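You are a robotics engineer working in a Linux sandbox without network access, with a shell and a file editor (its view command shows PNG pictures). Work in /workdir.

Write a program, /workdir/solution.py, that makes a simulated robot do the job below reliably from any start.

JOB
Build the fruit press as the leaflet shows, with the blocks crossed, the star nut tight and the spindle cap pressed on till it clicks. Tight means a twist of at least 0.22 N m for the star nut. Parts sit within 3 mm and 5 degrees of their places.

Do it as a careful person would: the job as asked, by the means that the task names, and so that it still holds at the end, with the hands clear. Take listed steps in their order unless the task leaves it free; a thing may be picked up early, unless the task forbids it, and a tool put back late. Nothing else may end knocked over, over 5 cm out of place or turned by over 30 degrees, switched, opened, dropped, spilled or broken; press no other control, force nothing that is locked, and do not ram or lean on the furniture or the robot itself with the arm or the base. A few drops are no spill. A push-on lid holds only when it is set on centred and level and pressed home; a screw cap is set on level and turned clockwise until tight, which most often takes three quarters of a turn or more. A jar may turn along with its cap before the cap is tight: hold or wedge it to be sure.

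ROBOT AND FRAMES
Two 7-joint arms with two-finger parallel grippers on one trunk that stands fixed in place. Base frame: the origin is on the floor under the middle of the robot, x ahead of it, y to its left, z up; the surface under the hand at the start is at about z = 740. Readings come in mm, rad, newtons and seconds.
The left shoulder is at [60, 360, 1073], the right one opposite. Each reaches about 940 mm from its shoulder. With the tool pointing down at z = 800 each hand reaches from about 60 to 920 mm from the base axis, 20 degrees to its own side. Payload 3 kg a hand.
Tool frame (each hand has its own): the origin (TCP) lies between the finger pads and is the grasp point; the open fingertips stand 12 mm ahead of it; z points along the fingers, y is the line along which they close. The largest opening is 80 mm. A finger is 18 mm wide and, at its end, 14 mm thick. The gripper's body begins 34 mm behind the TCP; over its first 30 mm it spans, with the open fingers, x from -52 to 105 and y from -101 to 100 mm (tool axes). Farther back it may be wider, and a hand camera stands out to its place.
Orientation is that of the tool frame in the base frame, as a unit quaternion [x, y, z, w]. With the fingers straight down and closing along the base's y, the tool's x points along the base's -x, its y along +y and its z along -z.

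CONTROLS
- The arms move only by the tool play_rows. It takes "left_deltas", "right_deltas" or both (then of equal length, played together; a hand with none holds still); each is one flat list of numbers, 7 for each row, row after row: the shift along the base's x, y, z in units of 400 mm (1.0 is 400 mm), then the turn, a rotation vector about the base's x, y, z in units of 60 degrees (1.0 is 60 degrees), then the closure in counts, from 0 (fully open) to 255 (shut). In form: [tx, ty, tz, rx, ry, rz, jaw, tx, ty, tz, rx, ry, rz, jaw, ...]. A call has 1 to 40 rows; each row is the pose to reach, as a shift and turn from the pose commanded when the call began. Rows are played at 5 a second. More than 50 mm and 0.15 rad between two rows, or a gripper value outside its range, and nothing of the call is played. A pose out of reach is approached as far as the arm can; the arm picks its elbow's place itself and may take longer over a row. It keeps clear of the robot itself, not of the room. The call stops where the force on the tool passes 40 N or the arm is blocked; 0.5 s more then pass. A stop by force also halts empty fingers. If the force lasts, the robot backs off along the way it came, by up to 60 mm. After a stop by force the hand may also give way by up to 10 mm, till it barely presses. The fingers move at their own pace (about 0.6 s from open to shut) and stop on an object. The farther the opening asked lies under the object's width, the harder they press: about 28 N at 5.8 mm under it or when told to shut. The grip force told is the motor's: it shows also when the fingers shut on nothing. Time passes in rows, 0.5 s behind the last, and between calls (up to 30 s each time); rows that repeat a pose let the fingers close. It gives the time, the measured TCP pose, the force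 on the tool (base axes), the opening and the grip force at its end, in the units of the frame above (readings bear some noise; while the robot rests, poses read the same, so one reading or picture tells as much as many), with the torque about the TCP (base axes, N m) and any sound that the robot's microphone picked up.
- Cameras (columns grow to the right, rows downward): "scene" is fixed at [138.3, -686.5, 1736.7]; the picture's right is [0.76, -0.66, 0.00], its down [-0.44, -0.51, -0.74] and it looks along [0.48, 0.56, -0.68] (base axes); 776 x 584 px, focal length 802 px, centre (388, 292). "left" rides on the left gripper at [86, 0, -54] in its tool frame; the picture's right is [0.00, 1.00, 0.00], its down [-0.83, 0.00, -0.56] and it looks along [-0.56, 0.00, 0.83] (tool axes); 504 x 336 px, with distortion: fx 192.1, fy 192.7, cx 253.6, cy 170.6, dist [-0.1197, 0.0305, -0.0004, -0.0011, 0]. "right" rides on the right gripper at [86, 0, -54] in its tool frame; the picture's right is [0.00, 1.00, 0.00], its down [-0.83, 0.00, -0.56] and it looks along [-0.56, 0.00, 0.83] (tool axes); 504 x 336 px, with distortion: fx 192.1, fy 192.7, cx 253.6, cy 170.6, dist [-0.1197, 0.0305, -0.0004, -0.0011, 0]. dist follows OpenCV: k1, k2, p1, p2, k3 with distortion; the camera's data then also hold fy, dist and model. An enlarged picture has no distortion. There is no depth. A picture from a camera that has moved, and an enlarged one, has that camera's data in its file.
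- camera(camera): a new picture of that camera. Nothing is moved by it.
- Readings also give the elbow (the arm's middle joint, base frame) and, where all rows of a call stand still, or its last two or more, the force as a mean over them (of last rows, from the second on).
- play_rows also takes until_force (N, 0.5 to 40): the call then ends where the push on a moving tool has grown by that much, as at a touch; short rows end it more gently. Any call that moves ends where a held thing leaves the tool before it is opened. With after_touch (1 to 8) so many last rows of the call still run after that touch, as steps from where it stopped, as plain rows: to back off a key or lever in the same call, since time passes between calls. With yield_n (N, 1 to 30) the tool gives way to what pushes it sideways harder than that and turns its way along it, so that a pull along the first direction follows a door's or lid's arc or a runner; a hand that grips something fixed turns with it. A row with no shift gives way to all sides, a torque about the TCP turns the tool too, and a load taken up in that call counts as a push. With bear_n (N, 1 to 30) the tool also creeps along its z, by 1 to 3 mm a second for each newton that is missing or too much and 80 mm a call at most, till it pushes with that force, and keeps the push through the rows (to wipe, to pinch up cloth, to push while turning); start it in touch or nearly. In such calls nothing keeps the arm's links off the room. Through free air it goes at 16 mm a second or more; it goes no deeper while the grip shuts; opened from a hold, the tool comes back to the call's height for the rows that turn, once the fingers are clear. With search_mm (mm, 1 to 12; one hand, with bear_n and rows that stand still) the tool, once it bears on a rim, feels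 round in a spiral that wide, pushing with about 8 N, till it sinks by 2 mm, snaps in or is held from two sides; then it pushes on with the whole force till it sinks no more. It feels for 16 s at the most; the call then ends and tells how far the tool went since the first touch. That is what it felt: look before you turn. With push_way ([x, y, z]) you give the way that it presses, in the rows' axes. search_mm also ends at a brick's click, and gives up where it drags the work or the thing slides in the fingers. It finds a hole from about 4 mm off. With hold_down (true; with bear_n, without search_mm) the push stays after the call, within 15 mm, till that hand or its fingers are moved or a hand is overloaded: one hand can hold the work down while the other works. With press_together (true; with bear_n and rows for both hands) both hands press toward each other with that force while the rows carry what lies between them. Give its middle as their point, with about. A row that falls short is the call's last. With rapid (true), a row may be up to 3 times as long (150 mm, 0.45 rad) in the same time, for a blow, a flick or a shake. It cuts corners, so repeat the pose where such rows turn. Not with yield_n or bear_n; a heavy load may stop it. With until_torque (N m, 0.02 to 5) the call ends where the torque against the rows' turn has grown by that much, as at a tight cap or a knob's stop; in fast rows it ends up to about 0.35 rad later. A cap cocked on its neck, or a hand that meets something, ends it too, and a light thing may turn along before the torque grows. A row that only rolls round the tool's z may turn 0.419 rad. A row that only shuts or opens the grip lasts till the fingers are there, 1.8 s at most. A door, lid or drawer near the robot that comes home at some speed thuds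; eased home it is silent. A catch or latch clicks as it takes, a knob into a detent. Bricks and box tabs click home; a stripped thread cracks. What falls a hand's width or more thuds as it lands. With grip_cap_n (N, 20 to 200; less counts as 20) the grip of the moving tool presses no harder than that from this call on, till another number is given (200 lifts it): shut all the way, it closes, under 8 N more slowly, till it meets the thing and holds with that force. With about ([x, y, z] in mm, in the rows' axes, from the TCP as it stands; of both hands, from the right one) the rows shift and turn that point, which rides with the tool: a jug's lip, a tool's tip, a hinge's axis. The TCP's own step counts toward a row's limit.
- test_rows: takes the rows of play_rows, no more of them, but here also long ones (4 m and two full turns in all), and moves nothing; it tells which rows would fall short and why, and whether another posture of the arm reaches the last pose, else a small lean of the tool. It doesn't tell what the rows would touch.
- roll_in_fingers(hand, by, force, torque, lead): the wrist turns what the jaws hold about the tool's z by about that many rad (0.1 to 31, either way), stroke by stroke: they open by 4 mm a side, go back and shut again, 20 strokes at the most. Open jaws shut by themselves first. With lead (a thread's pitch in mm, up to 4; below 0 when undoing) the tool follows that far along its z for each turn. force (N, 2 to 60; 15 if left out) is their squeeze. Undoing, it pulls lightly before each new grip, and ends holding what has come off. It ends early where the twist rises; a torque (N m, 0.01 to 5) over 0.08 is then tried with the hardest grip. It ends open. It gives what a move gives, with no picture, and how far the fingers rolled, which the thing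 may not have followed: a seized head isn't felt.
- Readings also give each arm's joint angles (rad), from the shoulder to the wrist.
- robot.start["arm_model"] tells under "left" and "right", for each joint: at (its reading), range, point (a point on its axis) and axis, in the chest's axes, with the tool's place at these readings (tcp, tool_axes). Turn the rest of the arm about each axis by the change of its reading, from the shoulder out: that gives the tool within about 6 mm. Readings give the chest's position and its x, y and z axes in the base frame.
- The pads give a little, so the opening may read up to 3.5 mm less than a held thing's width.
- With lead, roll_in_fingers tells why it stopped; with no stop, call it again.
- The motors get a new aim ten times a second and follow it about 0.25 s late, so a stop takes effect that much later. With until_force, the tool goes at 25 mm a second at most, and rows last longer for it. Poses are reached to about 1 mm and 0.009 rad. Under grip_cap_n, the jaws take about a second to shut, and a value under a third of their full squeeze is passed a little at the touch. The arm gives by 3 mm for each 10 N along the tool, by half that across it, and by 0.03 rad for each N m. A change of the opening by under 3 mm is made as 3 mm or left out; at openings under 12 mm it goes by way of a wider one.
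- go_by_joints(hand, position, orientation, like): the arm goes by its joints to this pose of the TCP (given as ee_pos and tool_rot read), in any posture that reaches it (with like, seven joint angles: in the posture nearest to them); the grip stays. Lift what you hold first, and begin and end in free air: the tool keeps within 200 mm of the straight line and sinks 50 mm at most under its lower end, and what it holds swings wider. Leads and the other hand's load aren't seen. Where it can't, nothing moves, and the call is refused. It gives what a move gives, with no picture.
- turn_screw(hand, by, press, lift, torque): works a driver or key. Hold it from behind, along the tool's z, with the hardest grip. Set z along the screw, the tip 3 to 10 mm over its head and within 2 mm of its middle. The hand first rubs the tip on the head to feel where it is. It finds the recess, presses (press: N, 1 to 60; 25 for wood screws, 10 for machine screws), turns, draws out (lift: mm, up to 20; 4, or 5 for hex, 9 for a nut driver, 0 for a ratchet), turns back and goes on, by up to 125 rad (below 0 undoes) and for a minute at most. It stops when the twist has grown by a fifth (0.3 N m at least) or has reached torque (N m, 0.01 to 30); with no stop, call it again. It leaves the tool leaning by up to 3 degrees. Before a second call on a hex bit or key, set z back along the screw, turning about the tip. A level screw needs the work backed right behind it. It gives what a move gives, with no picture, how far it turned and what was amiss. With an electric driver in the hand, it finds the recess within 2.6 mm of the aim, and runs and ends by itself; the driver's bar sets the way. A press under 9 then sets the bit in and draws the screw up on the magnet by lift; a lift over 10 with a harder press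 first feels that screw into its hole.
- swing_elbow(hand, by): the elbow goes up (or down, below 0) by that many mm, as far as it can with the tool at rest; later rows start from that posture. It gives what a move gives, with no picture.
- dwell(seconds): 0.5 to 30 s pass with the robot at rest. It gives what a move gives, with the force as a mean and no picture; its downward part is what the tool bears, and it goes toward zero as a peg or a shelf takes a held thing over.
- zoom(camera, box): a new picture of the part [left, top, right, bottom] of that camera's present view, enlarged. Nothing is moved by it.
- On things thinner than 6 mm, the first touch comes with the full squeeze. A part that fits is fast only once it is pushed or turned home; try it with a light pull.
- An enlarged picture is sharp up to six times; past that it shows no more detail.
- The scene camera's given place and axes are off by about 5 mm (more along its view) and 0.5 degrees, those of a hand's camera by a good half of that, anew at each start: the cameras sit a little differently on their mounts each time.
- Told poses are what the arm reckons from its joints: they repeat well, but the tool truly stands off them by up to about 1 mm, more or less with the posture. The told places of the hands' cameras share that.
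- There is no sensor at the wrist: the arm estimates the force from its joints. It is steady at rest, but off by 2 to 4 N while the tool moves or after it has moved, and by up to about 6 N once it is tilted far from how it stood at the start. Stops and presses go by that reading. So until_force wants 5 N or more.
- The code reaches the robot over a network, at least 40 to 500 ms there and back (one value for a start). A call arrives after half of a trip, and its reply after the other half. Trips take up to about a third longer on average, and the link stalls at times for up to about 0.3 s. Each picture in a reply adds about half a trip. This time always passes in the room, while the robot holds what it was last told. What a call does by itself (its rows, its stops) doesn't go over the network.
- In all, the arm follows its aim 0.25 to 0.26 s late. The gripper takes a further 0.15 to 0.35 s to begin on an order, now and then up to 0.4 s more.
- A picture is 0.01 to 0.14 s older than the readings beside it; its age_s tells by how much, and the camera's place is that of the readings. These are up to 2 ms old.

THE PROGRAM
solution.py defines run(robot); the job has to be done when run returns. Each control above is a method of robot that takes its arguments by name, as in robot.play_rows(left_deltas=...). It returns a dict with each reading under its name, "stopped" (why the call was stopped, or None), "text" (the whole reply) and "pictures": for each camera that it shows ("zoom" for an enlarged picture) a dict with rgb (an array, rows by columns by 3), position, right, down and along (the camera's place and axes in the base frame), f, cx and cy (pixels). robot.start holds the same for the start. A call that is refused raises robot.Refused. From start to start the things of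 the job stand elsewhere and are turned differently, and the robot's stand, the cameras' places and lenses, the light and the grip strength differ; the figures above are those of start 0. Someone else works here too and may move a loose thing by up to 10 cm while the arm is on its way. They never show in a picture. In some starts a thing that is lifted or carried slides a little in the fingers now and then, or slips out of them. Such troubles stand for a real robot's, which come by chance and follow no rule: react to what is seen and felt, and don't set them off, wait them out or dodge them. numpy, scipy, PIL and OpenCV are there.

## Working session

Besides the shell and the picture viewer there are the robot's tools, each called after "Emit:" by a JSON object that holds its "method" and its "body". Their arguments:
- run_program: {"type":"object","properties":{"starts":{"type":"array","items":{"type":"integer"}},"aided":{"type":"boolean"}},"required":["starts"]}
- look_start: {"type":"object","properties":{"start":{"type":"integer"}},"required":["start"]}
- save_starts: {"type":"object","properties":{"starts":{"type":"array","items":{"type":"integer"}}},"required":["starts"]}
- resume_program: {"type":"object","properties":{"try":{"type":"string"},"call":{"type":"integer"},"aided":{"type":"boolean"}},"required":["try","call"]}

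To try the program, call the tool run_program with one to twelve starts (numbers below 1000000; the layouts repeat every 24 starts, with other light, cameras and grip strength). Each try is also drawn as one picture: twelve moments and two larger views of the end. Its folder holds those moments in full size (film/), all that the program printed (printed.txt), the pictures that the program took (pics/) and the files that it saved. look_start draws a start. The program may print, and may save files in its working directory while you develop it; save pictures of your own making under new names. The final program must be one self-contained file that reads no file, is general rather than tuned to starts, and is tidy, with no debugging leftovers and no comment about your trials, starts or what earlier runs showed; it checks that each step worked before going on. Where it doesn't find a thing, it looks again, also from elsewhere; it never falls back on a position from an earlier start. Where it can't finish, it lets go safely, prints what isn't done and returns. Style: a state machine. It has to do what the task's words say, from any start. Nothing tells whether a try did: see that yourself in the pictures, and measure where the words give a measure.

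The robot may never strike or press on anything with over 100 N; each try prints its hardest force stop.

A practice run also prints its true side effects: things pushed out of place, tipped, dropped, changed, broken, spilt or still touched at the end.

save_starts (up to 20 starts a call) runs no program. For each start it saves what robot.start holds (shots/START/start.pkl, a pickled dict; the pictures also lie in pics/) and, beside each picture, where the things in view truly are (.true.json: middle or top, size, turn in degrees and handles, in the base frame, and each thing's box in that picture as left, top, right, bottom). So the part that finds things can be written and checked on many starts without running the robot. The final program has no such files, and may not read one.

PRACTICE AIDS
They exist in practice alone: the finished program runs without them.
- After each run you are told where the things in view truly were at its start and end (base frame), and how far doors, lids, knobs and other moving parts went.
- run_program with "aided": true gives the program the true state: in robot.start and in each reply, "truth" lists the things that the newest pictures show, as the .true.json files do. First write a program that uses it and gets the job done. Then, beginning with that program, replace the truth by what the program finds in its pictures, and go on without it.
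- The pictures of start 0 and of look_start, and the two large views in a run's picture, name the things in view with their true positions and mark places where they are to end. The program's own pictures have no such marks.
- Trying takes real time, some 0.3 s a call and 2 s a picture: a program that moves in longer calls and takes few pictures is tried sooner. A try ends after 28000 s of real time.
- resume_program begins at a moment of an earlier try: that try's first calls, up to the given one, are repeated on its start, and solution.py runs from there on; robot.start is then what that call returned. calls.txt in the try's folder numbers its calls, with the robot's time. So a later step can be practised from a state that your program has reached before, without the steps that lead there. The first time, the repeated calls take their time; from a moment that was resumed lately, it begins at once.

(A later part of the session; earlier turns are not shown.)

Emit:
{"method": "run_program", "body": {"starts": [72,73,74,75,76,77,78,79,80,81,82,85]}}

```text
start 72: the program ran to its end; ended at 1486 s after 833 calls; force stops 0; side effects: none; picture: runs/039_start72/film.png
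truly, at the start (base frame, mm): fruit press frame middle [744.0, 92.0, 833.0], turned -83.0 degrees; press stave middle [820.0, 490.0, 790.0], turned 0.0 degrees; press stave middle [820.0, 440.0, 790.0], turned 0.0 degrees; press stave middle [820.0, 390.0, 790.0], turned 0.0 degrees; press stave middle [820.0, 340.0, 790.0], turned 0.0 degrees; press stave middle [820.0, 290.0, 790.0], turned 0.0 degrees; press stave middle [745.0, 490.0, 790.0], turned 0.0 degrees; press stave middle [745.0, 440.0, 790.0], turned 0.0 degrees; press stave middle [745.0, 390.0, 790.0], turned 0.0 degrees; press stave middle [745.0, 340.0, 790.0], turned 0.0 degrees; press stave middle [745.0, 290.0, 790.0], turned 0.0 degrees; drain plate middle [800.0, -113.0, 753.0], turned -90.0 degrees; half plate middle [829.0, -240.0, 767.0], turned -90.0 degrees; press block middle [700.0, -113.0, 753.0], turned -90.0 degrees; half plate middle [749.0, -240.0, 767.0], turned -90.0 degrees; press block middle [635.0, -113.0, 753.0], turned -90.0 degrees
truly, at the end (base frame, mm): fruit press frame middle [638.0, 63.0, 833.0], turned -83.0 degrees; press stave middle [616.0, 16.0, 840.0], turned -29.0 degrees; press stave middle [593.0, 40.0, 840.0], turned 114.0 degrees; press stave middle [650.0, 9.0, 840.0], turned 7.0 degrees; press stave middle [589.0, 74.0, 840.0], turned 79.0 degrees; press stave middle [606.0, 105.0, 840.0], turned 43.0 degrees; press stave middle [694.0, 87.0, 840.0], turned -66.0 degrees; press stave middle [671.0, 113.0, 840.0], turned -30.0 degrees; press stave middle [637.0, 119.0, 840.0], turned 7.0 degrees; press stave middle [699.0, 52.0, 840.0], turned 79.0 degrees; press stave middle [681.0, 22.0, 840.0], turned 43.0 degrees; drain plate middle [644.0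, 63.0, 809.0], turned -103.0 degrees; half plate middle [669.0, 66.0, 827.0], turned -83.0 degrees; press block middle [644.0, 63.0, 877.0], turned -84.0 degrees; half plate middle [620.0, 62.0, 827.0], turned 97.0 degrees; press block middle [643.0, 65.0, 859.0], turned -174.0 degrees
The fruit press is built.
built 18 calls 833 t 1485.7

start 73: the program ran to its end; ended at 2022 s after 973 calls; force stops 0; side effects: none; picture: runs/039_start73/film.png
truly, at the start (base frame, mm): fruit press frame middle [735.0, 118.0, 833.0], turned -66.0 degrees; press stave middle [808.0, 486.0, 790.0], turned -3.0 degrees; press stave middle [805.0, 436.0, 790.0], turned -3.0 degrees; press stave middle [802.0, 386.0, 790.0], turned -3.0 degrees; press stave middle [799.0, 336.0, 790.0], turned -3.0 degrees; press stave middle [797.0, 286.0, 790.0], turned -3.0 degrees; press stave middle [733.0, 490.0, 790.0], turned -3.0 degrees; press stave middle [730.0, 440.0, 790.0], turned -3.0 degrees; press stave middle [727.0, 390.0, 790.0], turned -3.0 degrees; press stave middle [725.0, 340.0, 790.0], turned -3.0 degrees; press stave middle [722.0, 290.0, 790.0], turned -3.0 degrees; drain plate middle [804.0, -110.0, 753.0], turned -88.0 degrees; half plate middle [839.0, -236.0, 767.0], turned -88.0 degrees; press block middle [704.0, -114.0, 753.0], turned -88.0 degrees; half plate middle [759.0, -239.0, 767.0], turned -88.0 degrees; press block middle [640.0, -117.0, 753.0], turned -88.0 degrees
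truly, at the end (base frame, mm): fruit press frame middle [628.0, 106.0, 833.0], turned -66.0 degrees; press stave middle [592.0, 70.0, 840.0], turned 132.0 degrees; press stave middle [689.0, 115.0, 840.0], turned 96.0 degrees; press stave middle [577.0, 102.0, 840.0], turned 96.0 degrees; press stave middle [585.0, 136.0, 840.0], turned 59.0 degrees; press stave middle [656.0, 57.0, 840.0], turned 24.0 degrees; press stave middle [645.0, 163.0, 840.0], turned -13.0 degrees; press stave middle [622.0, 53.0, 840.0], turned -12.0 degrees; press stave middle [675.0, 145.0, 840.0], turned 132.0 degrees; press stave middle [610.0, 160.0, 840.0], turned 24.0 degrees; press stave middle [682.0, 81.0, 840.0], turned 60.0 degrees; drain plate middle [633.0, 108.0, 809.0], turned -83.0 degrees; half plate middle [656.0, 119.0, 827.0], turned -66.0 degrees; press block middle [633.0, 108.0, 859.0], turned 24.0 degrees; half plate middle [611.0, 100.0, 827.0], turned 114.0 degrees; press block middle [634.0, 108.0, 877.0], turned 114.0 degrees
pick: the left arm stopped on its way: stopped in row 5 (left hand): the held thing left the tool; the commanded pose is now the measured one
pick: the left arm stopped on its way: stopped in row 5 (left hand): the held thing left the tool; the commanded pose is now the measured one
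examine: the stave is not there
pick: the block doesn't show where it was
examine: the block is not there
pick: the star nut doesn't show where it was
The fruit press is built.
built 18 calls 973 t 2022.4

start 74: the program ran to its end; ended at 1413 s after 720 calls; force stops 0; side effects: none; picture: runs/039_start74/film.png
truly, at the start (base frame, mm): fruit press frame middle [740.0, -15.0, 833.0], turned -101.0 degrees; press stave middle [793.0, 348.0, 790.0], turned 3.0 degrees; press stave middle [795.0, 299.0, 790.0], turned 3.0 degrees; press stave middle [798.0, 249.0, 790.0], turned 3.0 degrees; press stave middle [800.0, 199.0, 790.0], turned 3.0 degrees; press stave middle [803.0, 149.0, 790.0], turned 3.0 degrees; press stave middle [718.0, 345.0, 790.0], turned 3.0 degrees; press stave middle [720.0, 295.0, 790.0], turned 3.0 degrees; press stave middle [723.0, 245.0, 790.0], turned 3.0 degrees; press stave middle [725.0, 195.0, 790.0], turned 3.0 degrees; press stave middle [728.0, 145.0, 790.0], turned 3.0 degrees; drain plate middle [794.0, -249.0, 753.0], turned -85.0 degrees; half plate middle [835.0, -373.0, 767.0], turned -85.0 degrees; press block middle [695.0, -258.0, 753.0], turned -85.0 degrees; half plate middle [755.0, -380.0, 767.0], turned -85.0 degrees; press block middle [630.0, -264.0, 753.0], turned -85.0 degrees
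truly, at the end (base frame, mm): fruit press frame middle [634.0, -41.0, 833.0], turned -101.0 degrees; press stave middle [584.0, -50.0, 840.0], turned 97.0 degrees; press stave middle [689.0, -69.0, 840.0], turned -119.0 degrees; press stave middle [650.0, 13.0, 840.0], turned -11.0 degrees; press stave middle [616.0, 8.0, 840.0], turned 24.0 degrees; press stave middle [663.0, -92.0, 840.0], turned 25.0 degrees; press stave middle [695.0, -35.0, 840.0], turned -83.0 degrees; press stave middle [598.0, -80.0, 840.0], turned -47.0 degrees; press stave middle [629.0, -97.0, 840.0], turned -11.0 degrees; press stave middle [590.0, -16.0, 840.0], turned 61.0 degrees; press stave middle [680.0, -4.0, 840.0], turned -47.0 degrees; drain plate middle [640.0, -43.0, 809.0], turned -97.0 degrees; half plate middle [664.0, -46.0, 827.0], turned -101.0 degrees; press block middle [640.0, -41.0, 859.0], turned 169.0 degrees; half plate middle [616.0, -37.0, 827.0], turned 79.0 degrees; press block middle [640.0, -41.0, 877.0], turned -101.0 degrees
Not done: 1 x block not in place
built 17 calls 720 t 1412.8

start 75: the program ran to its end; ended at 1470 s after 750 calls; force stops 0; side effects: none; picture: runs/039_start75/film.png
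truly, at the start (base frame, mm): fruit press frame middle [726.0, -52.0, 833.0], turned -92.0 degrees; press stave middle [820.0, 340.0, 790.0], turned 0.0 degrees; press stave middle [820.0, 290.0, 790.0], turned 0.0 degrees; press stave middle [820.0, 240.0, 790.0], turned 0.0 degrees; press stave middle [820.0, 190.0, 790.0], turned 0.0 degrees; press stave middle [820.0, 140.0, 790.0], turned 0.0 degrees; press stave middle [745.0, 340.0, 790.0], turned 0.0 degrees; press stave middle [745.0, 290.0, 790.0], turned 0.0 degrees; press stave middle [745.0, 240.0, 790.0], turned 0.0 degrees; press stave middle [745.0, 190.0, 790.0], turned 0.0 degrees; press stave middle [745.0, 140.0, 790.0], turned 0.0 degrees; drain plate middle [809.0, -257.0, 753.0], turned -94.0 degrees; half plate middle [830.0, -386.0, 767.0], turned -94.0 degrees; press block middle [709.0, -251.0, 753.0], turned -94.0 degrees; half plate middle [751.0, -381.0, 767.0], turned -94.0 degrees; press block middle [645.0, -247.0, 753.0], turned -94.0 degrees
truly, at the end (base frame, mm): fruit press frame middle [630.0, -34.0, 833.0], turned -93.0 degrees; press stave middle [690.0, -20.0, 840.0], turned -75.0 degrees; press stave middle [688.0, -54.0, 840.0], turned -111.0 degrees; press stave middle [600.0, -77.0, 840.0], turned -39.0 degrees; press stave middle [632.0, -90.0, 840.0], turned -3.0 degrees; press stave middle [605.0, 13.0, 840.0], turned 33.0 degrees; press stave middle [581.0, -49.0, 840.0], turned 105.0 degrees; press stave middle [671.0, 9.0, 840.0], turned -39.0 degrees; press stave middle [639.0, 21.0, 840.0], turned -3.0 degrees; press stave middle [583.0, -14.0, 840.0], turned 69.0 degrees; press stave middle [666.0, -81.0, 840.0], turned 33.0 degrees; drain plate middle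 [635.0, -34.0, 809.0], turned -101.0 degrees; half plate middle [660.0, -35.0, 827.0], turned -93.0 degrees; press block middle [636.0, -33.0, 859.0], turned -3.0 degrees; half plate middle [612.0, -32.0, 827.0], turned 87.0 degrees; press block middle [636.0, -33.0, 877.0], turned -92.0 degrees
pick: the spindle cap lies otherwise than it seemed
The fruit press is built.
built 18 calls 750 t 1469.8

start 76: the program ran to its end; ended at 1605 s after 712 calls; force stops 0; side effects: none; picture: runs/039_start76/film.png
truly, at the start (base frame, mm): fruit press frame middle [726.0, 108.0, 833.0], turned -92.0 degrees; press stave middle [820.0, 490.0, 790.0], turned 0.0 degrees; press stave middle [820.0, 440.0, 790.0], turned 0.0 degrees; press stave middle [820.0, 390.0, 790.0], turned 0.0 degrees; press stave middle [820.0, 340.0, 790.0], turned 0.0 degrees; press stave middle [820.0, 290.0, 790.0], turned 0.0 degrees; press stave middle [745.0, 490.0, 790.0], turned 0.0 degrees; press stave middle [745.0, 440.0, 790.0], turned 0.0 degrees; press stave middle [745.0, 390.0, 790.0], turned 0.0 degrees; press stave middle [745.0, 340.0, 790.0], turned 0.0 degrees; press stave middle [745.0, 290.0, 790.0], turned 0.0 degrees; drain plate middle [792.0, -105.0, 753.0], turned -84.0 degrees; half plate middle [834.0, -228.0, 767.0], turned -84.0 degrees; press block middle [692.0, -116.0, 753.0], turned -84.0 degrees; half plate middle [755.0, -236.0, 767.0], turned -84.0 degrees; press block middle [628.0, -123.0, 753.0], turned -84.0 degrees
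truly, at the end (base frame, mm): fruit press frame middle [630.0, 73.0, 833.0], turned -91.0 degrees; press stave middle [690.0, 88.0, 840.0], turned 106.0 degrees; press stave middle [637.0, 129.0, 840.0], turned -1.0 degrees; press stave middle [635.0, 17.0, 840.0], turned -1.0 degrees; press stave middle [582.0, 91.0, 840.0], turned 70.0 degrees; press stave middle [604.0, 119.0, 840.0], turned 34.0 degrees; press stave middle [669.0, 117.0, 840.0], turned -37.0 degrees; press stave middle [602.0, 28.0, 840.0], turned -37.0 degrees; press stave middle [582.0, 56.0, 840.0], turned 106.0 degrees; press stave middle [689.0, 54.0, 840.0], turned 70.0 degrees; press stave middle [667.0, 27.0, 840.0], turned 35.0 degrees; drain plate middle [636.0, 73.0, 809.0], turned -105.0 degrees; half plate middle [660.0, 72.0, 827.0], turned -92.0 degrees; press block middle [635.0, 73.0, 859.0], turned -2.0 degrees; half plate middle [612.0, 73.0, 827.0], turned 88.0 degrees; press block middle [636.0, 73.0, 877.0], turned -92.0 degrees
The fruit press is built.
built 18 calls 712 t 1605.1

start 77: the program ran to its end; ended at 1509 s after 816 calls; force stops 0; side effects: none; picture: runs/039_start77/film.png
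truly, at the start (base frame, mm): fruit press frame middle [745.0, -32.0, 833.0], turned -94.0 degrees; press stave middle [820.0, 340.0, 790.0], turned 0.0 degrees; press stave middle [820.0, 290.0, 790.0], turned 0.0 degrees; press stave middle [820.0, 240.0, 790.0], turned 0.0 degrees; press stave middle [820.0, 190.0, 790.0], turned 0.0 degrees; press stave middle [820.0, 140.0, 790.0], turned 0.0 degrees; press stave middle [745.0, 340.0, 790.0], turned 0.0 degrees; press stave middle [745.0, 290.0, 790.0], turned 0.0 degrees; press stave middle [745.0, 240.0, 790.0], turned 0.0 degrees; press stave middle [745.0, 190.0, 790.0], turned 0.0 degrees; press stave middle [745.0, 140.0, 790.0], turned 0.0 degrees; drain plate middle [805.0, -261.0, 753.0], turned -88.0 degrees; half plate middle [840.0, -387.0, 767.0], turned -88.0 degrees; press block middle [705.0, -265.0, 753.0], turned -88.0 degrees; half plate middle [760.0, -390.0, 767.0], turned -88.0 degrees; press block middle [640.0, -268.0, 753.0], turned -88.0 degrees
truly, at the end (base frame, mm): fruit press frame middle [629.0, -44.0, 833.0], turned -94.0 degrees; press stave middle [689.0, -30.0, 840.0], turned -76.0 degrees; press stave middle [687.0, -65.0, 840.0], turned -112.0 degrees; press stave middle [599.0, -87.0, 840.0], turned -40.0 degrees; press stave middle [631.0, -100.0, 840.0], turned -4.0 degrees; press stave middle [604.0, 3.0, 840.0], turned 32.0 degrees; press stave middle [580.0, -58.0, 840.0], turned 104.0 degrees; press stave middle [670.0, -1.0, 840.0], turned -40.0 degrees; press stave middle [638.0, 11.0, 840.0], turned -4.0 degrees; press stave middle [582.0, -23.0, 840.0], turned 68.0 degrees; press stave middle [665.0, -91.0, 840.0], turned 32.0 degrees; drain plate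 middle [635.0, -44.0, 809.0], turned -100.0 degrees; half plate middle [659.0, -46.0, 827.0], turned -94.0 degrees; press block middle [635.0, -43.0, 859.0], turned -4.0 degrees; half plate middle [612.0, -43.0, 827.0], turned 86.0 degrees; press block middle [635.0, -44.0, 877.0], turned -94.0 degrees
calibrate: the frame doesn't show where it was
The fruit press is built.
built 18 calls 816 t 1508.8

start 78: the program ran to its end; ended at 1449 s after 714 calls; force stops 0; side effects: none; picture: runs/039_start78/film.png
truly, at the start (base frame, mm): fruit press frame middle [749.0, 178.0, 833.0], turned -74.0 degrees; press stave middle [820.0, 540.0, 790.0], turned 0.0 degrees; press stave middle [820.0, 490.0, 790.0], turned 0.0 degrees; press stave middle [820.0, 440.0, 790.0], turned 0.0 degrees; press stave middle [820.0, 390.0, 790.0], turned 0.0 degrees; press stave middle [820.0, 340.0, 790.0], turned 0.0 degrees; press stave middle [745.0, 540.0, 790.0], turned 0.0 degrees; press stave middle [745.0, 490.0, 790.0], turned 0.0 degrees; press stave middle [745.0, 440.0, 790.0], turned 0.0 degrees; press stave middle [745.0, 390.0, 790.0], turned 0.0 degrees; press stave middle [745.0, 340.0, 790.0], turned 0.0 degrees; drain plate middle [815.0, -37.0, 753.0], turned -92.0 degrees; half plate middle [840.0, -165.0, 767.0], turned -92.0 degrees; press block middle [715.0, -34.0, 753.0], turned -92.0 degrees; half plate middle [760.0, -162.0, 767.0], turned -92.0 degrees; press block middle [650.0, -32.0, 753.0], turned -92.0 degrees
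truly, at the end (base frame, mm): fruit press frame middle [640.0, 160.0, 833.0], turned -74.0 degrees; press stave middle [666.0, 214.0, 840.0], turned -21.0 degrees; press stave middle [600.0, 130.0, 840.0], turned 124.0 degrees; press stave middle [701.0, 160.0, 840.0], turned 88.0 degrees; press stave middle [590.0, 164.0, 840.0], turned 87.0 degrees; press stave middle [602.0, 196.0, 840.0], turned 52.0 degrees; press stave middle [693.0, 192.0, 840.0], turned 123.0 degrees; press stave middle [627.0, 109.0, 840.0], turned -21.0 degrees; press stave middle [630.0, 215.0, 840.0], turned 16.0 degrees; press stave middle [661.0, 108.0, 840.0], turned 16.0 degrees; press stave middle [690.0, 127.0, 840.0], turned 52.0 degrees; drain plate middle [646.0, 161.0, 809.0], turned -106.0 degrees; half plate middle [670.0, 169.0, 827.0], turned -74.0 degrees; press block middle [645.0, 161.0, 877.0], turned -74.0 degrees; half plate middle [623.0, 155.0, 827.0], turned 106.0 degrees; press block middle [646.0, 162.0, 859.0], turned 16.0 degrees
The fruit press is built.
built 18 calls 714 t 1449.1

start 79: the program ran to its end; ended at 1564 s after 766 calls; force stops 0; side effects: none; picture: runs/039_start79/film.png
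truly, at the start (base frame, mm): fruit press frame middle [735.0, 60.0, 833.0], turned -90.0 degrees; press stave middle [820.0, 440.0, 790.0], turned 0.0 degrees; press stave middle [820.0, 390.0, 790.0], turned 0.0 degrees; press stave middle [820.0, 340.0, 790.0], turned 0.0 degrees; press stave middle [820.0, 290.0, 790.0], turned 0.0 degrees; press stave middle [820.0, 240.0, 790.0], turned 0.0 degrees; press stave middle [745.0, 440.0, 790.0], turned 0.0 degrees; press stave middle [745.0, 390.0, 790.0], turned 0.0 degrees; press stave middle [745.0, 340.0, 790.0], turned 0.0 degrees; press stave middle [745.0, 290.0, 790.0], turned 0.0 degrees; press stave middle [745.0, 240.0, 790.0], turned 0.0 degrees; drain plate middle [801.0, -148.0, 753.0], turned -90.0 degrees; half plate middle [830.0, -275.0, 767.0], turned -90.0 degrees; press block middle [701.0, -148.0, 753.0], turned -90.0 degrees; half plate middle [750.0, -275.0, 767.0], turned -90.0 degrees; press block middle [636.0, -148.0, 753.0], turned -90.0 degrees
truly, at the end (base frame, mm): fruit press frame middle [631.0, 64.0, 833.0], turned -86.0 degrees; press stave middle [666.0, 112.0, 840.0], turned -32.0 degrees; press stave middle [585.0, 42.0, 840.0], turned 112.0 degrees; press stave middle [633.0, 120.0, 840.0], turned 4.0 degrees; press stave middle [582.0, 77.0, 840.0], turned 76.0 degrees; press stave middle [601.0, 106.0, 840.0], turned 40.0 degrees; press stave middle [689.0, 85.0, 840.0], turned -68.0 degrees; press stave middle [607.0, 17.0, 840.0], turned -32.0 degrees; press stave middle [641.0, 8.0, 840.0], turned 4.0 degrees; press stave middle [691.0, 50.0, 840.0], turned 76.0 degrees; press stave middle [674.0, 22.0, 840.0], turned 40.0 degrees; drain plate middle [638.0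, 64.0, 809.0], turned -95.0 degrees; half plate middle [662.0, 67.0, 827.0], turned -85.0 degrees; press block middle [638.0, 64.0, 859.0], turned 4.0 degrees; half plate middle [613.0, 62.0, 827.0], turned 94.0 degrees; press block middle [638.0, 65.0, 877.0], turned -86.0 degrees
insert: the frame doesn't show where it was
The fruit press is built.
built 18 calls 766 t 1563.7

start 80: the program ran to its end; ended at 1651 s after 882 calls; force stops 0; side effects: none; picture: runs/039_start80/film.png
truly, at the start (base frame, mm): fruit press frame middle [747.0, 46.0, 833.0], turned -77.0 degrees; press stave middle [819.0, 436.0, 790.0], turned -1.0 degrees; press stave middle [818.0, 386.0, 790.0], turned -1.0 degrees; press stave middle [818.0, 336.0, 790.0], turned -1.0 degrees; press stave middle [818.0, 286.0, 790.0], turned -1.0 degrees; press stave middle [817.0, 236.0, 790.0], turned -1.0 degrees; press stave middle [744.0, 436.0, 790.0], turned -1.0 degrees; press stave middle [743.0, 386.0, 790.0], turned -1.0 degrees; press stave middle [743.0, 336.0, 790.0], turned -1.0 degrees; press stave middle [743.0, 286.0, 790.0], turned -1.0 degrees; press stave middle [742.0, 236.0, 790.0], turned -1.0 degrees; drain plate middle [810.0, -162.0, 753.0], turned -92.0 degrees; half plate middle [834.0, -290.0, 767.0], turned -92.0 degrees; press block middle [710.0, -158.0, 753.0], turned -92.0 degrees; half plate middle [754.0, -287.0, 767.0], turned -92.0 degrees; press block middle [645.0, -156.0, 753.0], turned -92.0 degrees
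truly, at the end (base frame, mm): fruit press frame middle [642.0, 40.0, 833.0], turned -73.0 degrees; press stave middle [602.0, 10.0, 840.0], turned 125.0 degrees; press stave middle [666.0, 95.0, 840.0], turned -19.0 degrees; press stave middle [629.0, -10.0, 840.0], turned -19.0 degrees; press stave middle [632.0, 96.0, 840.0], turned 18.0 degrees; press stave middle [665.0, -12.0, 840.0], turned 17.0 degrees; press stave middle [694.0, 74.0, 840.0], turned -56.0 degrees; press stave middle [704.0, 41.0, 840.0], turned -91.0 degrees; press stave middle [592.0, 43.0, 840.0], turned 89.0 degrees; press stave middle [604.0, 76.0, 840.0], turned 53.0 degrees; press stave middle [692.0, 8.0, 840.0], turned 53.0 degrees; drain plate middle [648.0, 42.0, 809.0], turned -103.0 degrees; half plate middle [673.0, 50.0, 827.0], turned -73.0 degrees; press block middle [648.0, 43.0, 859.0], turned 17.0 degrees; half plate middle [625.0, 37.0, 827.0], turned 106.0 degrees; press block middle [648.0, 43.0, 877.0], turned -74.0 degrees
calibrate: the frame doesn't show where it was
The fruit press is built.
built 18 calls 882 t 1650.5

start 81: the program ran to its end; ended at 2576 s after 1139 calls; force stops 0; side effects: none; picture: runs/039_start81/film.png
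truly, at the start (base frame, mm): fruit press frame middle [727.0, -44.0, 833.0], turned -92.0 degrees; press stave middle [820.0, 340.0, 790.0], turned 0.0 degrees; press stave middle [820.0, 290.0, 790.0], turned 0.0 degrees; press stave middle [820.0, 240.0, 790.0], turned 0.0 degrees; press stave middle [820.0, 190.0, 790.0], turned 0.0 degrees; press stave middle [820.0, 140.0, 790.0], turned 0.0 degrees; press stave middle [745.0, 340.0, 790.0], turned 0.0 degrees; press stave middle [745.0, 290.0, 790.0], turned 0.0 degrees; press stave middle [745.0, 240.0, 790.0], turned 0.0 degrees; press stave middle [745.0, 190.0, 790.0], turned 0.0 degrees; press stave middle [745.0, 140.0, 790.0], turned 0.0 degrees; drain plate middle [800.0, -263.0, 753.0], turned -90.0 degrees; half plate middle [829.0, -390.0, 767.0], turned -90.0 degrees; press block middle [700.0, -263.0, 753.0], turned -90.0 degrees; half plate middle [749.0, -390.0, 767.0], turned -90.0 degrees; press block middle [635.0, -263.0, 753.0], turned -90.0 degrees
truly, at the end (base frame, mm): fruit press frame middle [631.0, -42.0, 833.0], turned -92.0 degrees; press stave middle [583.0, -58.0, 840.0], turned 105.0 degrees; press stave middle [671.0, 1.0, 840.0], turned -39.0 degrees; press stave middle [602.0, -86.0, 840.0], turned -39.0 degrees; press stave middle [634.0, -99.0, 840.0], turned -3.0 degrees; press stave middle [605.0, 4.0, 840.0], turned 33.0 degrees; press stave middle [690.0, -62.0, 840.0], turned -110.0 degrees; press stave middle [690.0, -27.0, 840.0], turned -74.0 degrees; press stave middle [639.0, 14.0, 840.0], turned -2.0 degrees; press stave middle [584.0, -23.0, 840.0], turned 69.0 degrees; press stave middle [668.0, -89.0, 840.0], turned 33.0 degrees; drain plate middle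 [638.0, -43.0, 809.0], turned -103.0 degrees; half plate middle [663.0, -43.0, 827.0], turned -93.0 degrees; press block middle [637.0, -42.0, 877.0], turned -93.0 degrees; half plate middle [614.0, -41.0, 827.0], turned 88.0 degrees; press block middle [637.0, -43.0, 859.0], turned 177.0 degrees
pick: the right arm stopped on its way: stopped in row 5 (right hand): the held thing left the tool; the commanded pose is now the measured one
insert: the half plate doesn't go in
pick: the left arm stopped on its way: stopped in row 5 (left hand): the held thing left the tool; the commanded pose is now the measured one
examine: the stave is not there
examine: the stave is not there
no stave is in sight
no stave is in sight
no stave is in sight
The fruit press is built.
built 18 calls 1139 t 2575.9

start 82: the program ran to its end; ended at 1423 s after 722 calls; force stops 0; side effects: none; picture: runs/039_start82/film.png
truly, at the start (base frame, mm): fruit press frame middle [737.0, 17.0, 833.0], turned -97.0 degrees; press stave middle [790.0, 393.0, 790.0], turned 0.0 degrees; press stave middle [790.0, 343.0, 790.0], turned 0.0 degrees; press stave middle [790.0, 293.0, 790.0], turned 0.0 degrees; press stave middle [790.0, 243.0, 790.0], turned 0.0 degrees; press stave middle [790.0, 193.0, 790.0], turned 0.0 degrees; press stave middle [715.0, 393.0, 790.0], turned 0.0 degrees; press stave middle [715.0, 343.0, 790.0], turned 0.0 degrees; press stave middle [715.0, 293.0, 790.0], turned 0.0 degrees; press stave middle [715.0, 243.0, 790.0], turned 0.0 degrees; press stave middle [715.0, 193.0, 790.0], turned 0.0 degrees; drain plate middle [806.0, -186.0, 753.0], turned -87.0 degrees; half plate middle [842.0, -311.0, 767.0], turned -87.0 degrees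; press block middle [706.0, -191.0, 753.0], turned -87.0 degrees; half plate middle [762.0, -315.0, 767.0], turned -87.0 degrees; press block middle [641.0, -195.0, 753.0], turned -87.0 degrees
truly, at the end (base frame, mm): fruit press frame middle [626.0, -6.0, 833.0], turned -97.0 degrees; press stave middle [670.0, 34.0, 840.0], turned -43.0 degrees; press stave middle [684.0, -30.0, 840.0], turned -115.0 degrees; press stave middle [639.0, 49.0, 840.0], turned -7.0 degrees; press stave middle [626.0, -63.0, 840.0], turned -7.0 degrees; press stave middle [605.0, 41.0, 840.0], turned 29.0 degrees; press stave middle [687.0, 4.0, 840.0], turned -79.0 degrees; press stave middle [594.0, -48.0, 840.0], turned -43.0 degrees; press stave middle [577.0, -18.0, 840.0], turned 101.0 degrees; press stave middle [581.0, 16.0, 840.0], turned 66.0 degrees; press stave middle [660.0, -56.0, 840.0], turned 29.0 degrees; drain plate middle [632.0, -7.0, 809.0], turned -114.0 degrees; half plate middle [657.0, -9.0, 827.0], turned -97.0 degrees; press block middle [632.0, -7.0, 877.0], turned 83.0 degrees; half plate middle [608.0, -4.0, 827.0], turned 84.0 degrees; press block middle [633.0, -7.0, 859.0], turned -7.0 degrees
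The fruit press is built.
built 18 calls 722 t 1423.4

start 85: the program ran to its end; ended at 2179 s after 1113 calls; force stops 0; side effects: none; picture: runs/039_start85/film.png
truly, at the start (base frame, mm): fruit press frame middle [736.0, 13.0, 833.0], turned -89.0 degrees; press stave middle [820.0, 390.0, 790.0], turned 0.0 degrees; press stave middle [820.0, 340.0, 790.0], turned 0.0 degrees; press stave middle [820.0, 290.0, 790.0], turned 0.0 degrees; press stave middle [820.0, 240.0, 790.0], turned 0.0 degrees; press stave middle [820.0, 190.0, 790.0], turned 0.0 degrees; press stave middle [745.0, 390.0, 790.0], turned 0.0 degrees; press stave middle [745.0, 340.0, 790.0], turned 0.0 degrees; press stave middle [745.0, 290.0, 790.0], turned 0.0 degrees; press stave middle [745.0, 240.0, 790.0], turned 0.0 degrees; press stave middle [745.0, 190.0, 790.0], turned 0.0 degrees; drain plate middle [799.0, -188.0, 753.0], turned -82.0 degrees; half plate middle [846.0, -310.0, 767.0], turned -82.0 degrees; press block middle [700.0, -203.0, 753.0], turned -82.0 degrees; half plate middle [767.0, -321.0, 767.0], turned -82.0 degrees; press block middle [636.0, -212.0, 753.0], turned -82.0 degrees
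truly, at the end (base frame, mm): fruit press frame middle [634.0, 21.0, 833.0], turned -85.0 degrees; press stave middle [691.0, 43.0, 840.0], turned 113.0 degrees; press stave middle [695.0, 9.0, 840.0], turned -103.0 degrees; press stave middle [611.0, -27.0, 840.0], turned -31.0 degrees; press stave middle [645.0, -34.0, 840.0], turned 5.0 degrees; press stave middle [602.0, 63.0, 840.0], turned 41.0 degrees; press stave middle [588.0, -1.0, 840.0], turned 113.0 degrees; press stave middle [669.0, 69.0, 840.0], turned -31.0 degrees; press stave middle [635.0, 77.0, 840.0], turned 5.0 degrees; press stave middle [585.0, 33.0, 840.0], turned 77.0 degrees; press stave middle [677.0, -21.0, 840.0], turned 41.0 degrees; drain plate middle [640.0, 21.0, 809.0], turned -86.0 degrees; half plate middle [664.0, 24.0, 827.0], turned -85.0 degrees; press block middle [640.0, 22.0, 877.0], turned -85.0 degrees; half plate middle [616.0, 20.0, 827.0], turned 95.0 degrees; press block middle [640.0, 22.0, 859.0], turned 5.0 degrees
calibrate: the frame doesn't show where it was
insert: the left arm stopped on its way: stopped in row 5 (left hand): the held thing left the tool; the commanded pose is now the measured one
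no hand can bring a stave to its place
no hand can bring a stave to its place
no hand can bring a stave to its place
The fruit press is built.
built 18 calls 1113 t 2179.3
```

```bash
cd /workdir; cp -r src bak/src_039 2>/dev/null; ls bak; wc -l src/*; ls; cat dev/s.sh dev/f.sh dev/q4.py dev/mk.sh
```

```text
src_023
src_027
src_029
src_033
src_038
src_039
   110 src/a_geometry.py
   292 src/b_shapes.py
   272 src/c_vision.py
   257 src/d_arm.py
   202 src/e_parts.py
   173 src/f_bench.py
   279 src/g_plan.py
   580 src/h_builder.py
  2165 total
__pycache__
bak
dev
pics
runs
shots
solution.py
src
start0
#!/bin/bash
# short account of runs
cd /workdir
for d in runs/$1*; do echo "--- $d $(tail -1 $d/printed.txt | cut -c1-100) $(grep -o 'cpu[0-9]*' $d/log.txt | tail -1)"; awk '/^== /{s=$2" "$3} /^!!|EXTRA/ && !/stops so far: [0-9]*, the hardest at [0-9]* N.\]$/{print s, $0}' $d/log.txt | cut -c1-230 | head -${2:-12}; done
R=${R:-026}
g () { awk -v a=$2 -v b=$3 '{if(match($0,/#[0-9]+/)){n=substr($0,RSTART+1,RLENGTH-1)+0} if(n>=a&&n<=b)print}' runs/${R}_start$1/log.txt | cut -c1-${4:-190}; }
h () { g $1 $2 $3 400 | grep -v -E "fit #[0-9]+ frame|== (CHOOSE|RECOVER)" | sed 's/ E\[[^]]*\]//; s/ T\[[^]]*\]//; s/{.until_force.: \([0-9]*\)}/U\1/' | cut -c1-${4:-135}; }
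f () { g $1 $2 $3 400 | grep -v -E "fit #|EXTRA|SEAT" | sed 's/ T\[[^]]*\]//; s/{.until_force.: \([0-9]*\)}/U\1/' | cut -c1-${4:-150}; }
from lib import *
import re
ims=[]
for d in sorted(glob.glob('/workdir/runs/%s_*'%sys.argv[1]),key=lambda d:int(d.split('start')[1])):
    L=open(d+'/log.txt').read()
    if '== INSPECT' not in L: continue
    n=int(re.search(r'== INSPECT #(\d+)',L)[1]);k=min(k for k in (int(os.path.basename(g)[:4]) for g in glob.glob(d+'/ov/*.pkl')) if k>n)
    im=cv2.resize(np.ascontiguousarray(V(os.path.basename(d),k).picture['rgb'][...,::-1]),(504,336));im=np.ascontiguousarray(im[:,70:434])
    cv2.putText(im,d.split('start')[1],(5,22),0,.8,(0,255,0),2);ims.append(im)
    t=re.findall(r'== TIGHTEN.*?(?=\n== )',L,re.S)[-1];T=re.findall(r'T\[([^]]*)\]',t)
    print(d[-7:],'strokes',L.count('== TIGHTEN'),'twist %.2f'%(float(T[-2].split(',')[2])-float(T[-1].split(',')[2])),'snap' in L,[re.sub(r' \([^)]*\)$','',s)[8:] for s in re.findall(r'   SEAT (?:spindle cap|star nut|washer).*',L) if 'washer' in s][-1:],re.findall(r'SEAT spindle cap \S+ \(([^|]*)',L)[-1])
tile(ims,4)
#!/bin/bash
# mk.sh [final | config-lines-file]
cd /workdir
if [ "$1" = final ]; then cat src/*.py > solution.py; else
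python - "$@" <<'PY'
import sys,glob
s=''.join(open(f).read() for f in sorted(glob.glob('src/*.py')))
cfg='\n'.join(open(a).read() if a.endswith('.py') else ("RESUME=%r"%('/workdir/'+a) if a.endswith('.pkl') else a) for a in sys.argv[1:])
open('solution.py','w').write(s+open('dev/hooks.py').read().replace('#CONFIG',cfg))
PY
fi
python -m py_compile solution.py
```

```bash
cd /workdir/dev; export OMP_NUM_THREADS=1 OPENBLAS_NUM_THREADS=1; python q4.py 039; cd ..; dev/s.sh 039 30
```

```text
start72 strokes 9 twist 0.40 True ['washer 0.8936170212765957 (-0.0 0.0 148.0|-0.0 -0.0 -40.0)'] -0.0 -0.0 177.1
start73 strokes 9 twist 0.41 True ['washer 0.9680851063829787 (-0.0 -0.0 146.5|0.0 -0.0 -50.0)'] -0.0 -0.0 177.3
start74 strokes 9 twist 0.38 True ['washer 0.9468085106382979 (0.0 -0.0 147.1|0.0 0.0 -40.0)'] 0.0 -0.0 177.3
start75 strokes 9 twist 0.70 True ['washer 1.0 (0.0 0.0 145.8|0.0 -0.0 -40.0)'] -0.0 -0.0 177.6
start76 strokes 9 twist 0.82 True ['washer 0.9583333333333334 (-0.0 0.0 146.9|0.0 -0.0 -30.0)'] -0.0 -0.0 177.7
start77 strokes 9 twist 0.50 True ['washer 0.9893617021276596 (-0.0 0.0 147.2|0.0 0.0 -40.0)'] -0.0 0.0 177.6
start78 strokes 9 twist 0.60 True ['washer 0.9895833333333334 (0.0 -0.0 146.9|0.0 0.0 -40.0)'] 0.0 -0.0 177.2
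start79 strokes 9 twist 0.42 True ['washer 0.9468085106382979 (0.0 0.0 147.0|-0.0 0.0 -40.0)'] 0.0 0.0 177.2
start80 strokes 11 twist 0.41 True ['washer 1.0 (0.0 0.0 147.3|-0.0 0.0 -50.0)'] 0.0 0.0 177.4
start81 strokes 9 twist 0.78 True ['washer 0.8617021276595744 (0.0 -0.0 147.7|0.0 -0.0 -40.0)'] 0.0 0.0 177.3
start82 strokes 9 twist 0.68 True ['washer 0.925531914893617 (0.0 -0.0 147.6|-0.0 0.0 -30.0)'] 0.0 0.0 177.5
start85 strokes 9 twist 0.64 True ['washer 0.9361702127659575 (0.0 -0.0 145.9|-0.0 -0.0 -40.0)'] -0.0 -0.0 177.7
--- runs/039_start72 built 18 calls 833 t 1485.7 cpu187
INSERT #204 !! SLID? 207 stave 7.3 7.6
GAUGE #207 !! GAUGED (0.0 0.0 0.0|-0.0 -0.0 0.0) step 4
INSERT #257 !! SLID? 262 stave 7.6 7.6
GAUGE #262 !! GAUGED (0.0 -0.0 0.0|-0.0 -0.0 0.0) step 5
INSERT #270 !! SLID? 276 stave 7.6 7.6
GAUGE #276 !! GAUGED (0.0 -0.0 0.0|-0.0 -0.0 0.0) step 5
INSERT #412 !! SLID? 418 stave 7.3 7.3
GAUGE #418 !! GAUGED (0.0 -0.0 -0.0|-0.0 -0.0 0.0) step 7
INSERT #477 !! SLID? 485 stave 7.3 7.6
GAUGE #485 !! GAUGED (0.0 0.0 0.0|0.0 0.0 -0.0) step 6
INSERT #531 !! SLID? 539 block 29.4 29.4
GAUGE #539 !! GAUGED (-0.0 -0.0 0.0|-0.0 0.0 0.0) step 13
INSERT #545 !! SLID? 549 block 29.4 29.4
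GAUGE #549 !! GAUGED (-0.0 -0.0 0.0|-0.0 0.0 0.0) step 13
INSERT #799 !! SLID? 803 spindle cap 21.1 21.1
GAUGE #803 !! GAUGED (0.0 -0.0 -0.0|-0.0 0.0 0.0) step 17
INSERT #810     EXTRA ['heard: snap']
LEAVE #827 !! The fruit press is built.
--- runs/039_start73 built 18 calls 973 t 2022.4 cpu525
PICK #278 !! pick: the left arm stopped on its way: stopped in row 5 (left hand): the held thing left the tool; the commanded pose is now the measured one
PICK #324 !! pick: the left arm stopped on its way: stopped in row 5 (left hand): the held thing left the tool; the commanded pose is now the measured one
INSERT #504 !! SLID? 509 stave 7.8 7.8
GAUGE #509 !! GAUGED (-2.3 0.6 1.6|-0.4 0.2 -0.2) step 7
INSERT #516 !! SLID? 521 stave 7.8 7.8
GAUGE #521 !! GAUGED (0.0 0.0 0.0|0.0 0.0 -0.0) step 7
EXAMINE #541 !! examine: the stave is not there
INSERT #635 !! SLID? 639 block 29.4 29.4
GAUGE #639 !! GAUGED (0.2 -0.8 1.2|-0.0 -3.8 -0.1) step 13
PICK #657 !! pick: the block doesn't show where it was
EXAMINE #664 !! examine: the block is not there
PICK #743 !! pick: the star nut doesn't show where it was
INSERT #952     EXTRA ['heard: snap']
LEAVE #967 !! The fruit press is built.
--- runs/039_start74 built 17 calls 720 t 1412.8 cpu169
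INSERT #320 !! SLID? 324 stave 7.3 7.3
GAUGE #324 !! GAUGED (0.0 0.0 0.0|-0.0 0.0 -0.0) step 8
INSERT #331 !! SLID? 336 stave 7.3 7.3
GAUGE #336 !! GAUGED (0.0 0.0 0.0|-0.0 0.0 -0.0) step 8
PRESS #702     EXTRA ['heard: snap']
LEAVE #714 !! Not done: 1 x block not in place
--- runs/039_start75 built 18 calls 750 t 1469.8 cpu189
PICK #686 !! pick: the spindle cap lies otherwise than it seemed
PRESS #736     EXTRA ['heard: snap']
LEAVE #744 !! The fruit press is built.
--- runs/039_start76 built 18 calls 712 t 1605.1 cpu156
PRESS #699     EXTRA ['heard: snap']
LEAVE #706 !! The fruit press is built.
--- runs/039_start77 built 18 calls 816 t 1508.8 cpu280
CALIBRATE #16 !! calibrate: the frame doesn't show where it was
INSERT #149 !! SLID? 155 half plate 21.1 21.1
GAUGE #155 !! GAUGED (-0.7 -0.2 5.8|0.2 -2.2 -0.0) step 2
INSERT #221 !! SLID? 228 half plate 21.1 21.1
GAUGE #228 !! GAUGED (-1.6 0.8 4.4|-0.1 -0.2 0.1) step 1
PRESS #803     EXTRA ['heard: snap']
LEAVE #810 !! The fruit press is built.
--- runs/039_start78 built 18 calls 714 t 1449.1 cpu167
INSERT #694     EXTRA ['heard: snap']
LEAVE #708 !! The fruit press is built.
--- runs/039_start79 built 18 calls 766 t 1563.7 cpu185
INSERT #100 !! insert: the frame doesn't show where it was
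PRESS #753     EXTRA ['heard: snap']
LEAVE #760 !! The fruit press is built.
--- runs/039_start80 built 18 calls 882 t 1650.5 cpu280
CALIBRATE #15 !! calibrate: the frame doesn't show where it was
INSERT #858     EXTRA ['heard: snap']
LEAVE #876 !! The fruit press is built.
--- runs/039_start81 built 18 calls 1139 t 2575.9 cpu729
PICK #140 !! pick: the right arm stopped on its way: stopped in row 5 (right hand): the held thing left the tool; the commanded pose is now the measured one
INSERT #184 !! insert: the half plate doesn't go in
GAUGE #208 !! GAUGED (-1.4 0.0 7.8|-0.0 -1.2 0.2) step 2
INSERT #360 !! SLID? 365 stave 7.5 7.5
GAUGE #365 !! GAUGED (0.0 0.0 -0.0|-0.0 -0.0 0.0) step 3
PICK #432 !! pick: the left arm stopped on its way: stopped in row 5 (left hand): the held thing left the tool; the commanded pose is now the measured one
EXAMINE #563 !! examine: the stave is not there
EXAMINE #614 !! examine: the stave is not there
CHOOSE #662 !! no stave is in sight
CHOOSE #700 !! no stave is in sight
CHOOSE #738 !! no stave is in sight
INSERT #833 !! SLID? 837 block 29.5 29.5
GAUGE #837 !! GAUGED (-0.6 0.2 -0.1|0.1 -2.8 -0.2) step 13
INSERT #846 !! SLID? 853 block 29.5 29.5
GAUGE #853 !! GAUGED (-0.4 -0.2 1.4|0.1 -3.8 -0.1) step 13
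PRESS #1126     EXTRA ['heard: snap']
LEAVE #1133 !! The fruit press is built.
--- runs/039_start82 built 18 calls 722 t 1423.4 cpu175
PRESS #709     EXTRA ['heard: snap']
LEAVE #716 !! The fruit press is built.
--- runs/039_start85 built 18 calls 1113 t 2179.3 cpu763
CALIBRATE #15 !! calibrate: the frame doesn't show where it was
INSERT #449     EXTRA ['heard: thud']
INSERT #449 !! insert: the left arm stopped on its way: stopped in row 5 (left hand): the held thing left the tool; the commanded pose is now the measured one
CHOOSE #523 !! no hand can bring a stave to its place
CHOOSE #573 !! no hand can bring a stave to its place
CHOOSE #622 !! no hand can bring a stave to its place
SET_DOWN #684 !! SLID? 688 stave 27.0 27.0
GAUGE #688 !! GAUGED (0.2 -0.2 -2.2|-0.4 -0.1 -0.4) step None
SET_DOWN #696 !! SLID? 702 stave 27.0 27.0
GAUGE #702 !! GAUGED (0.0 0.0 0.0|-0.0 -0.0 0.0) step None
PRESS #1100     EXTRA ['heard: snap']
LEAVE #1107 !! The fruit press is built.
```

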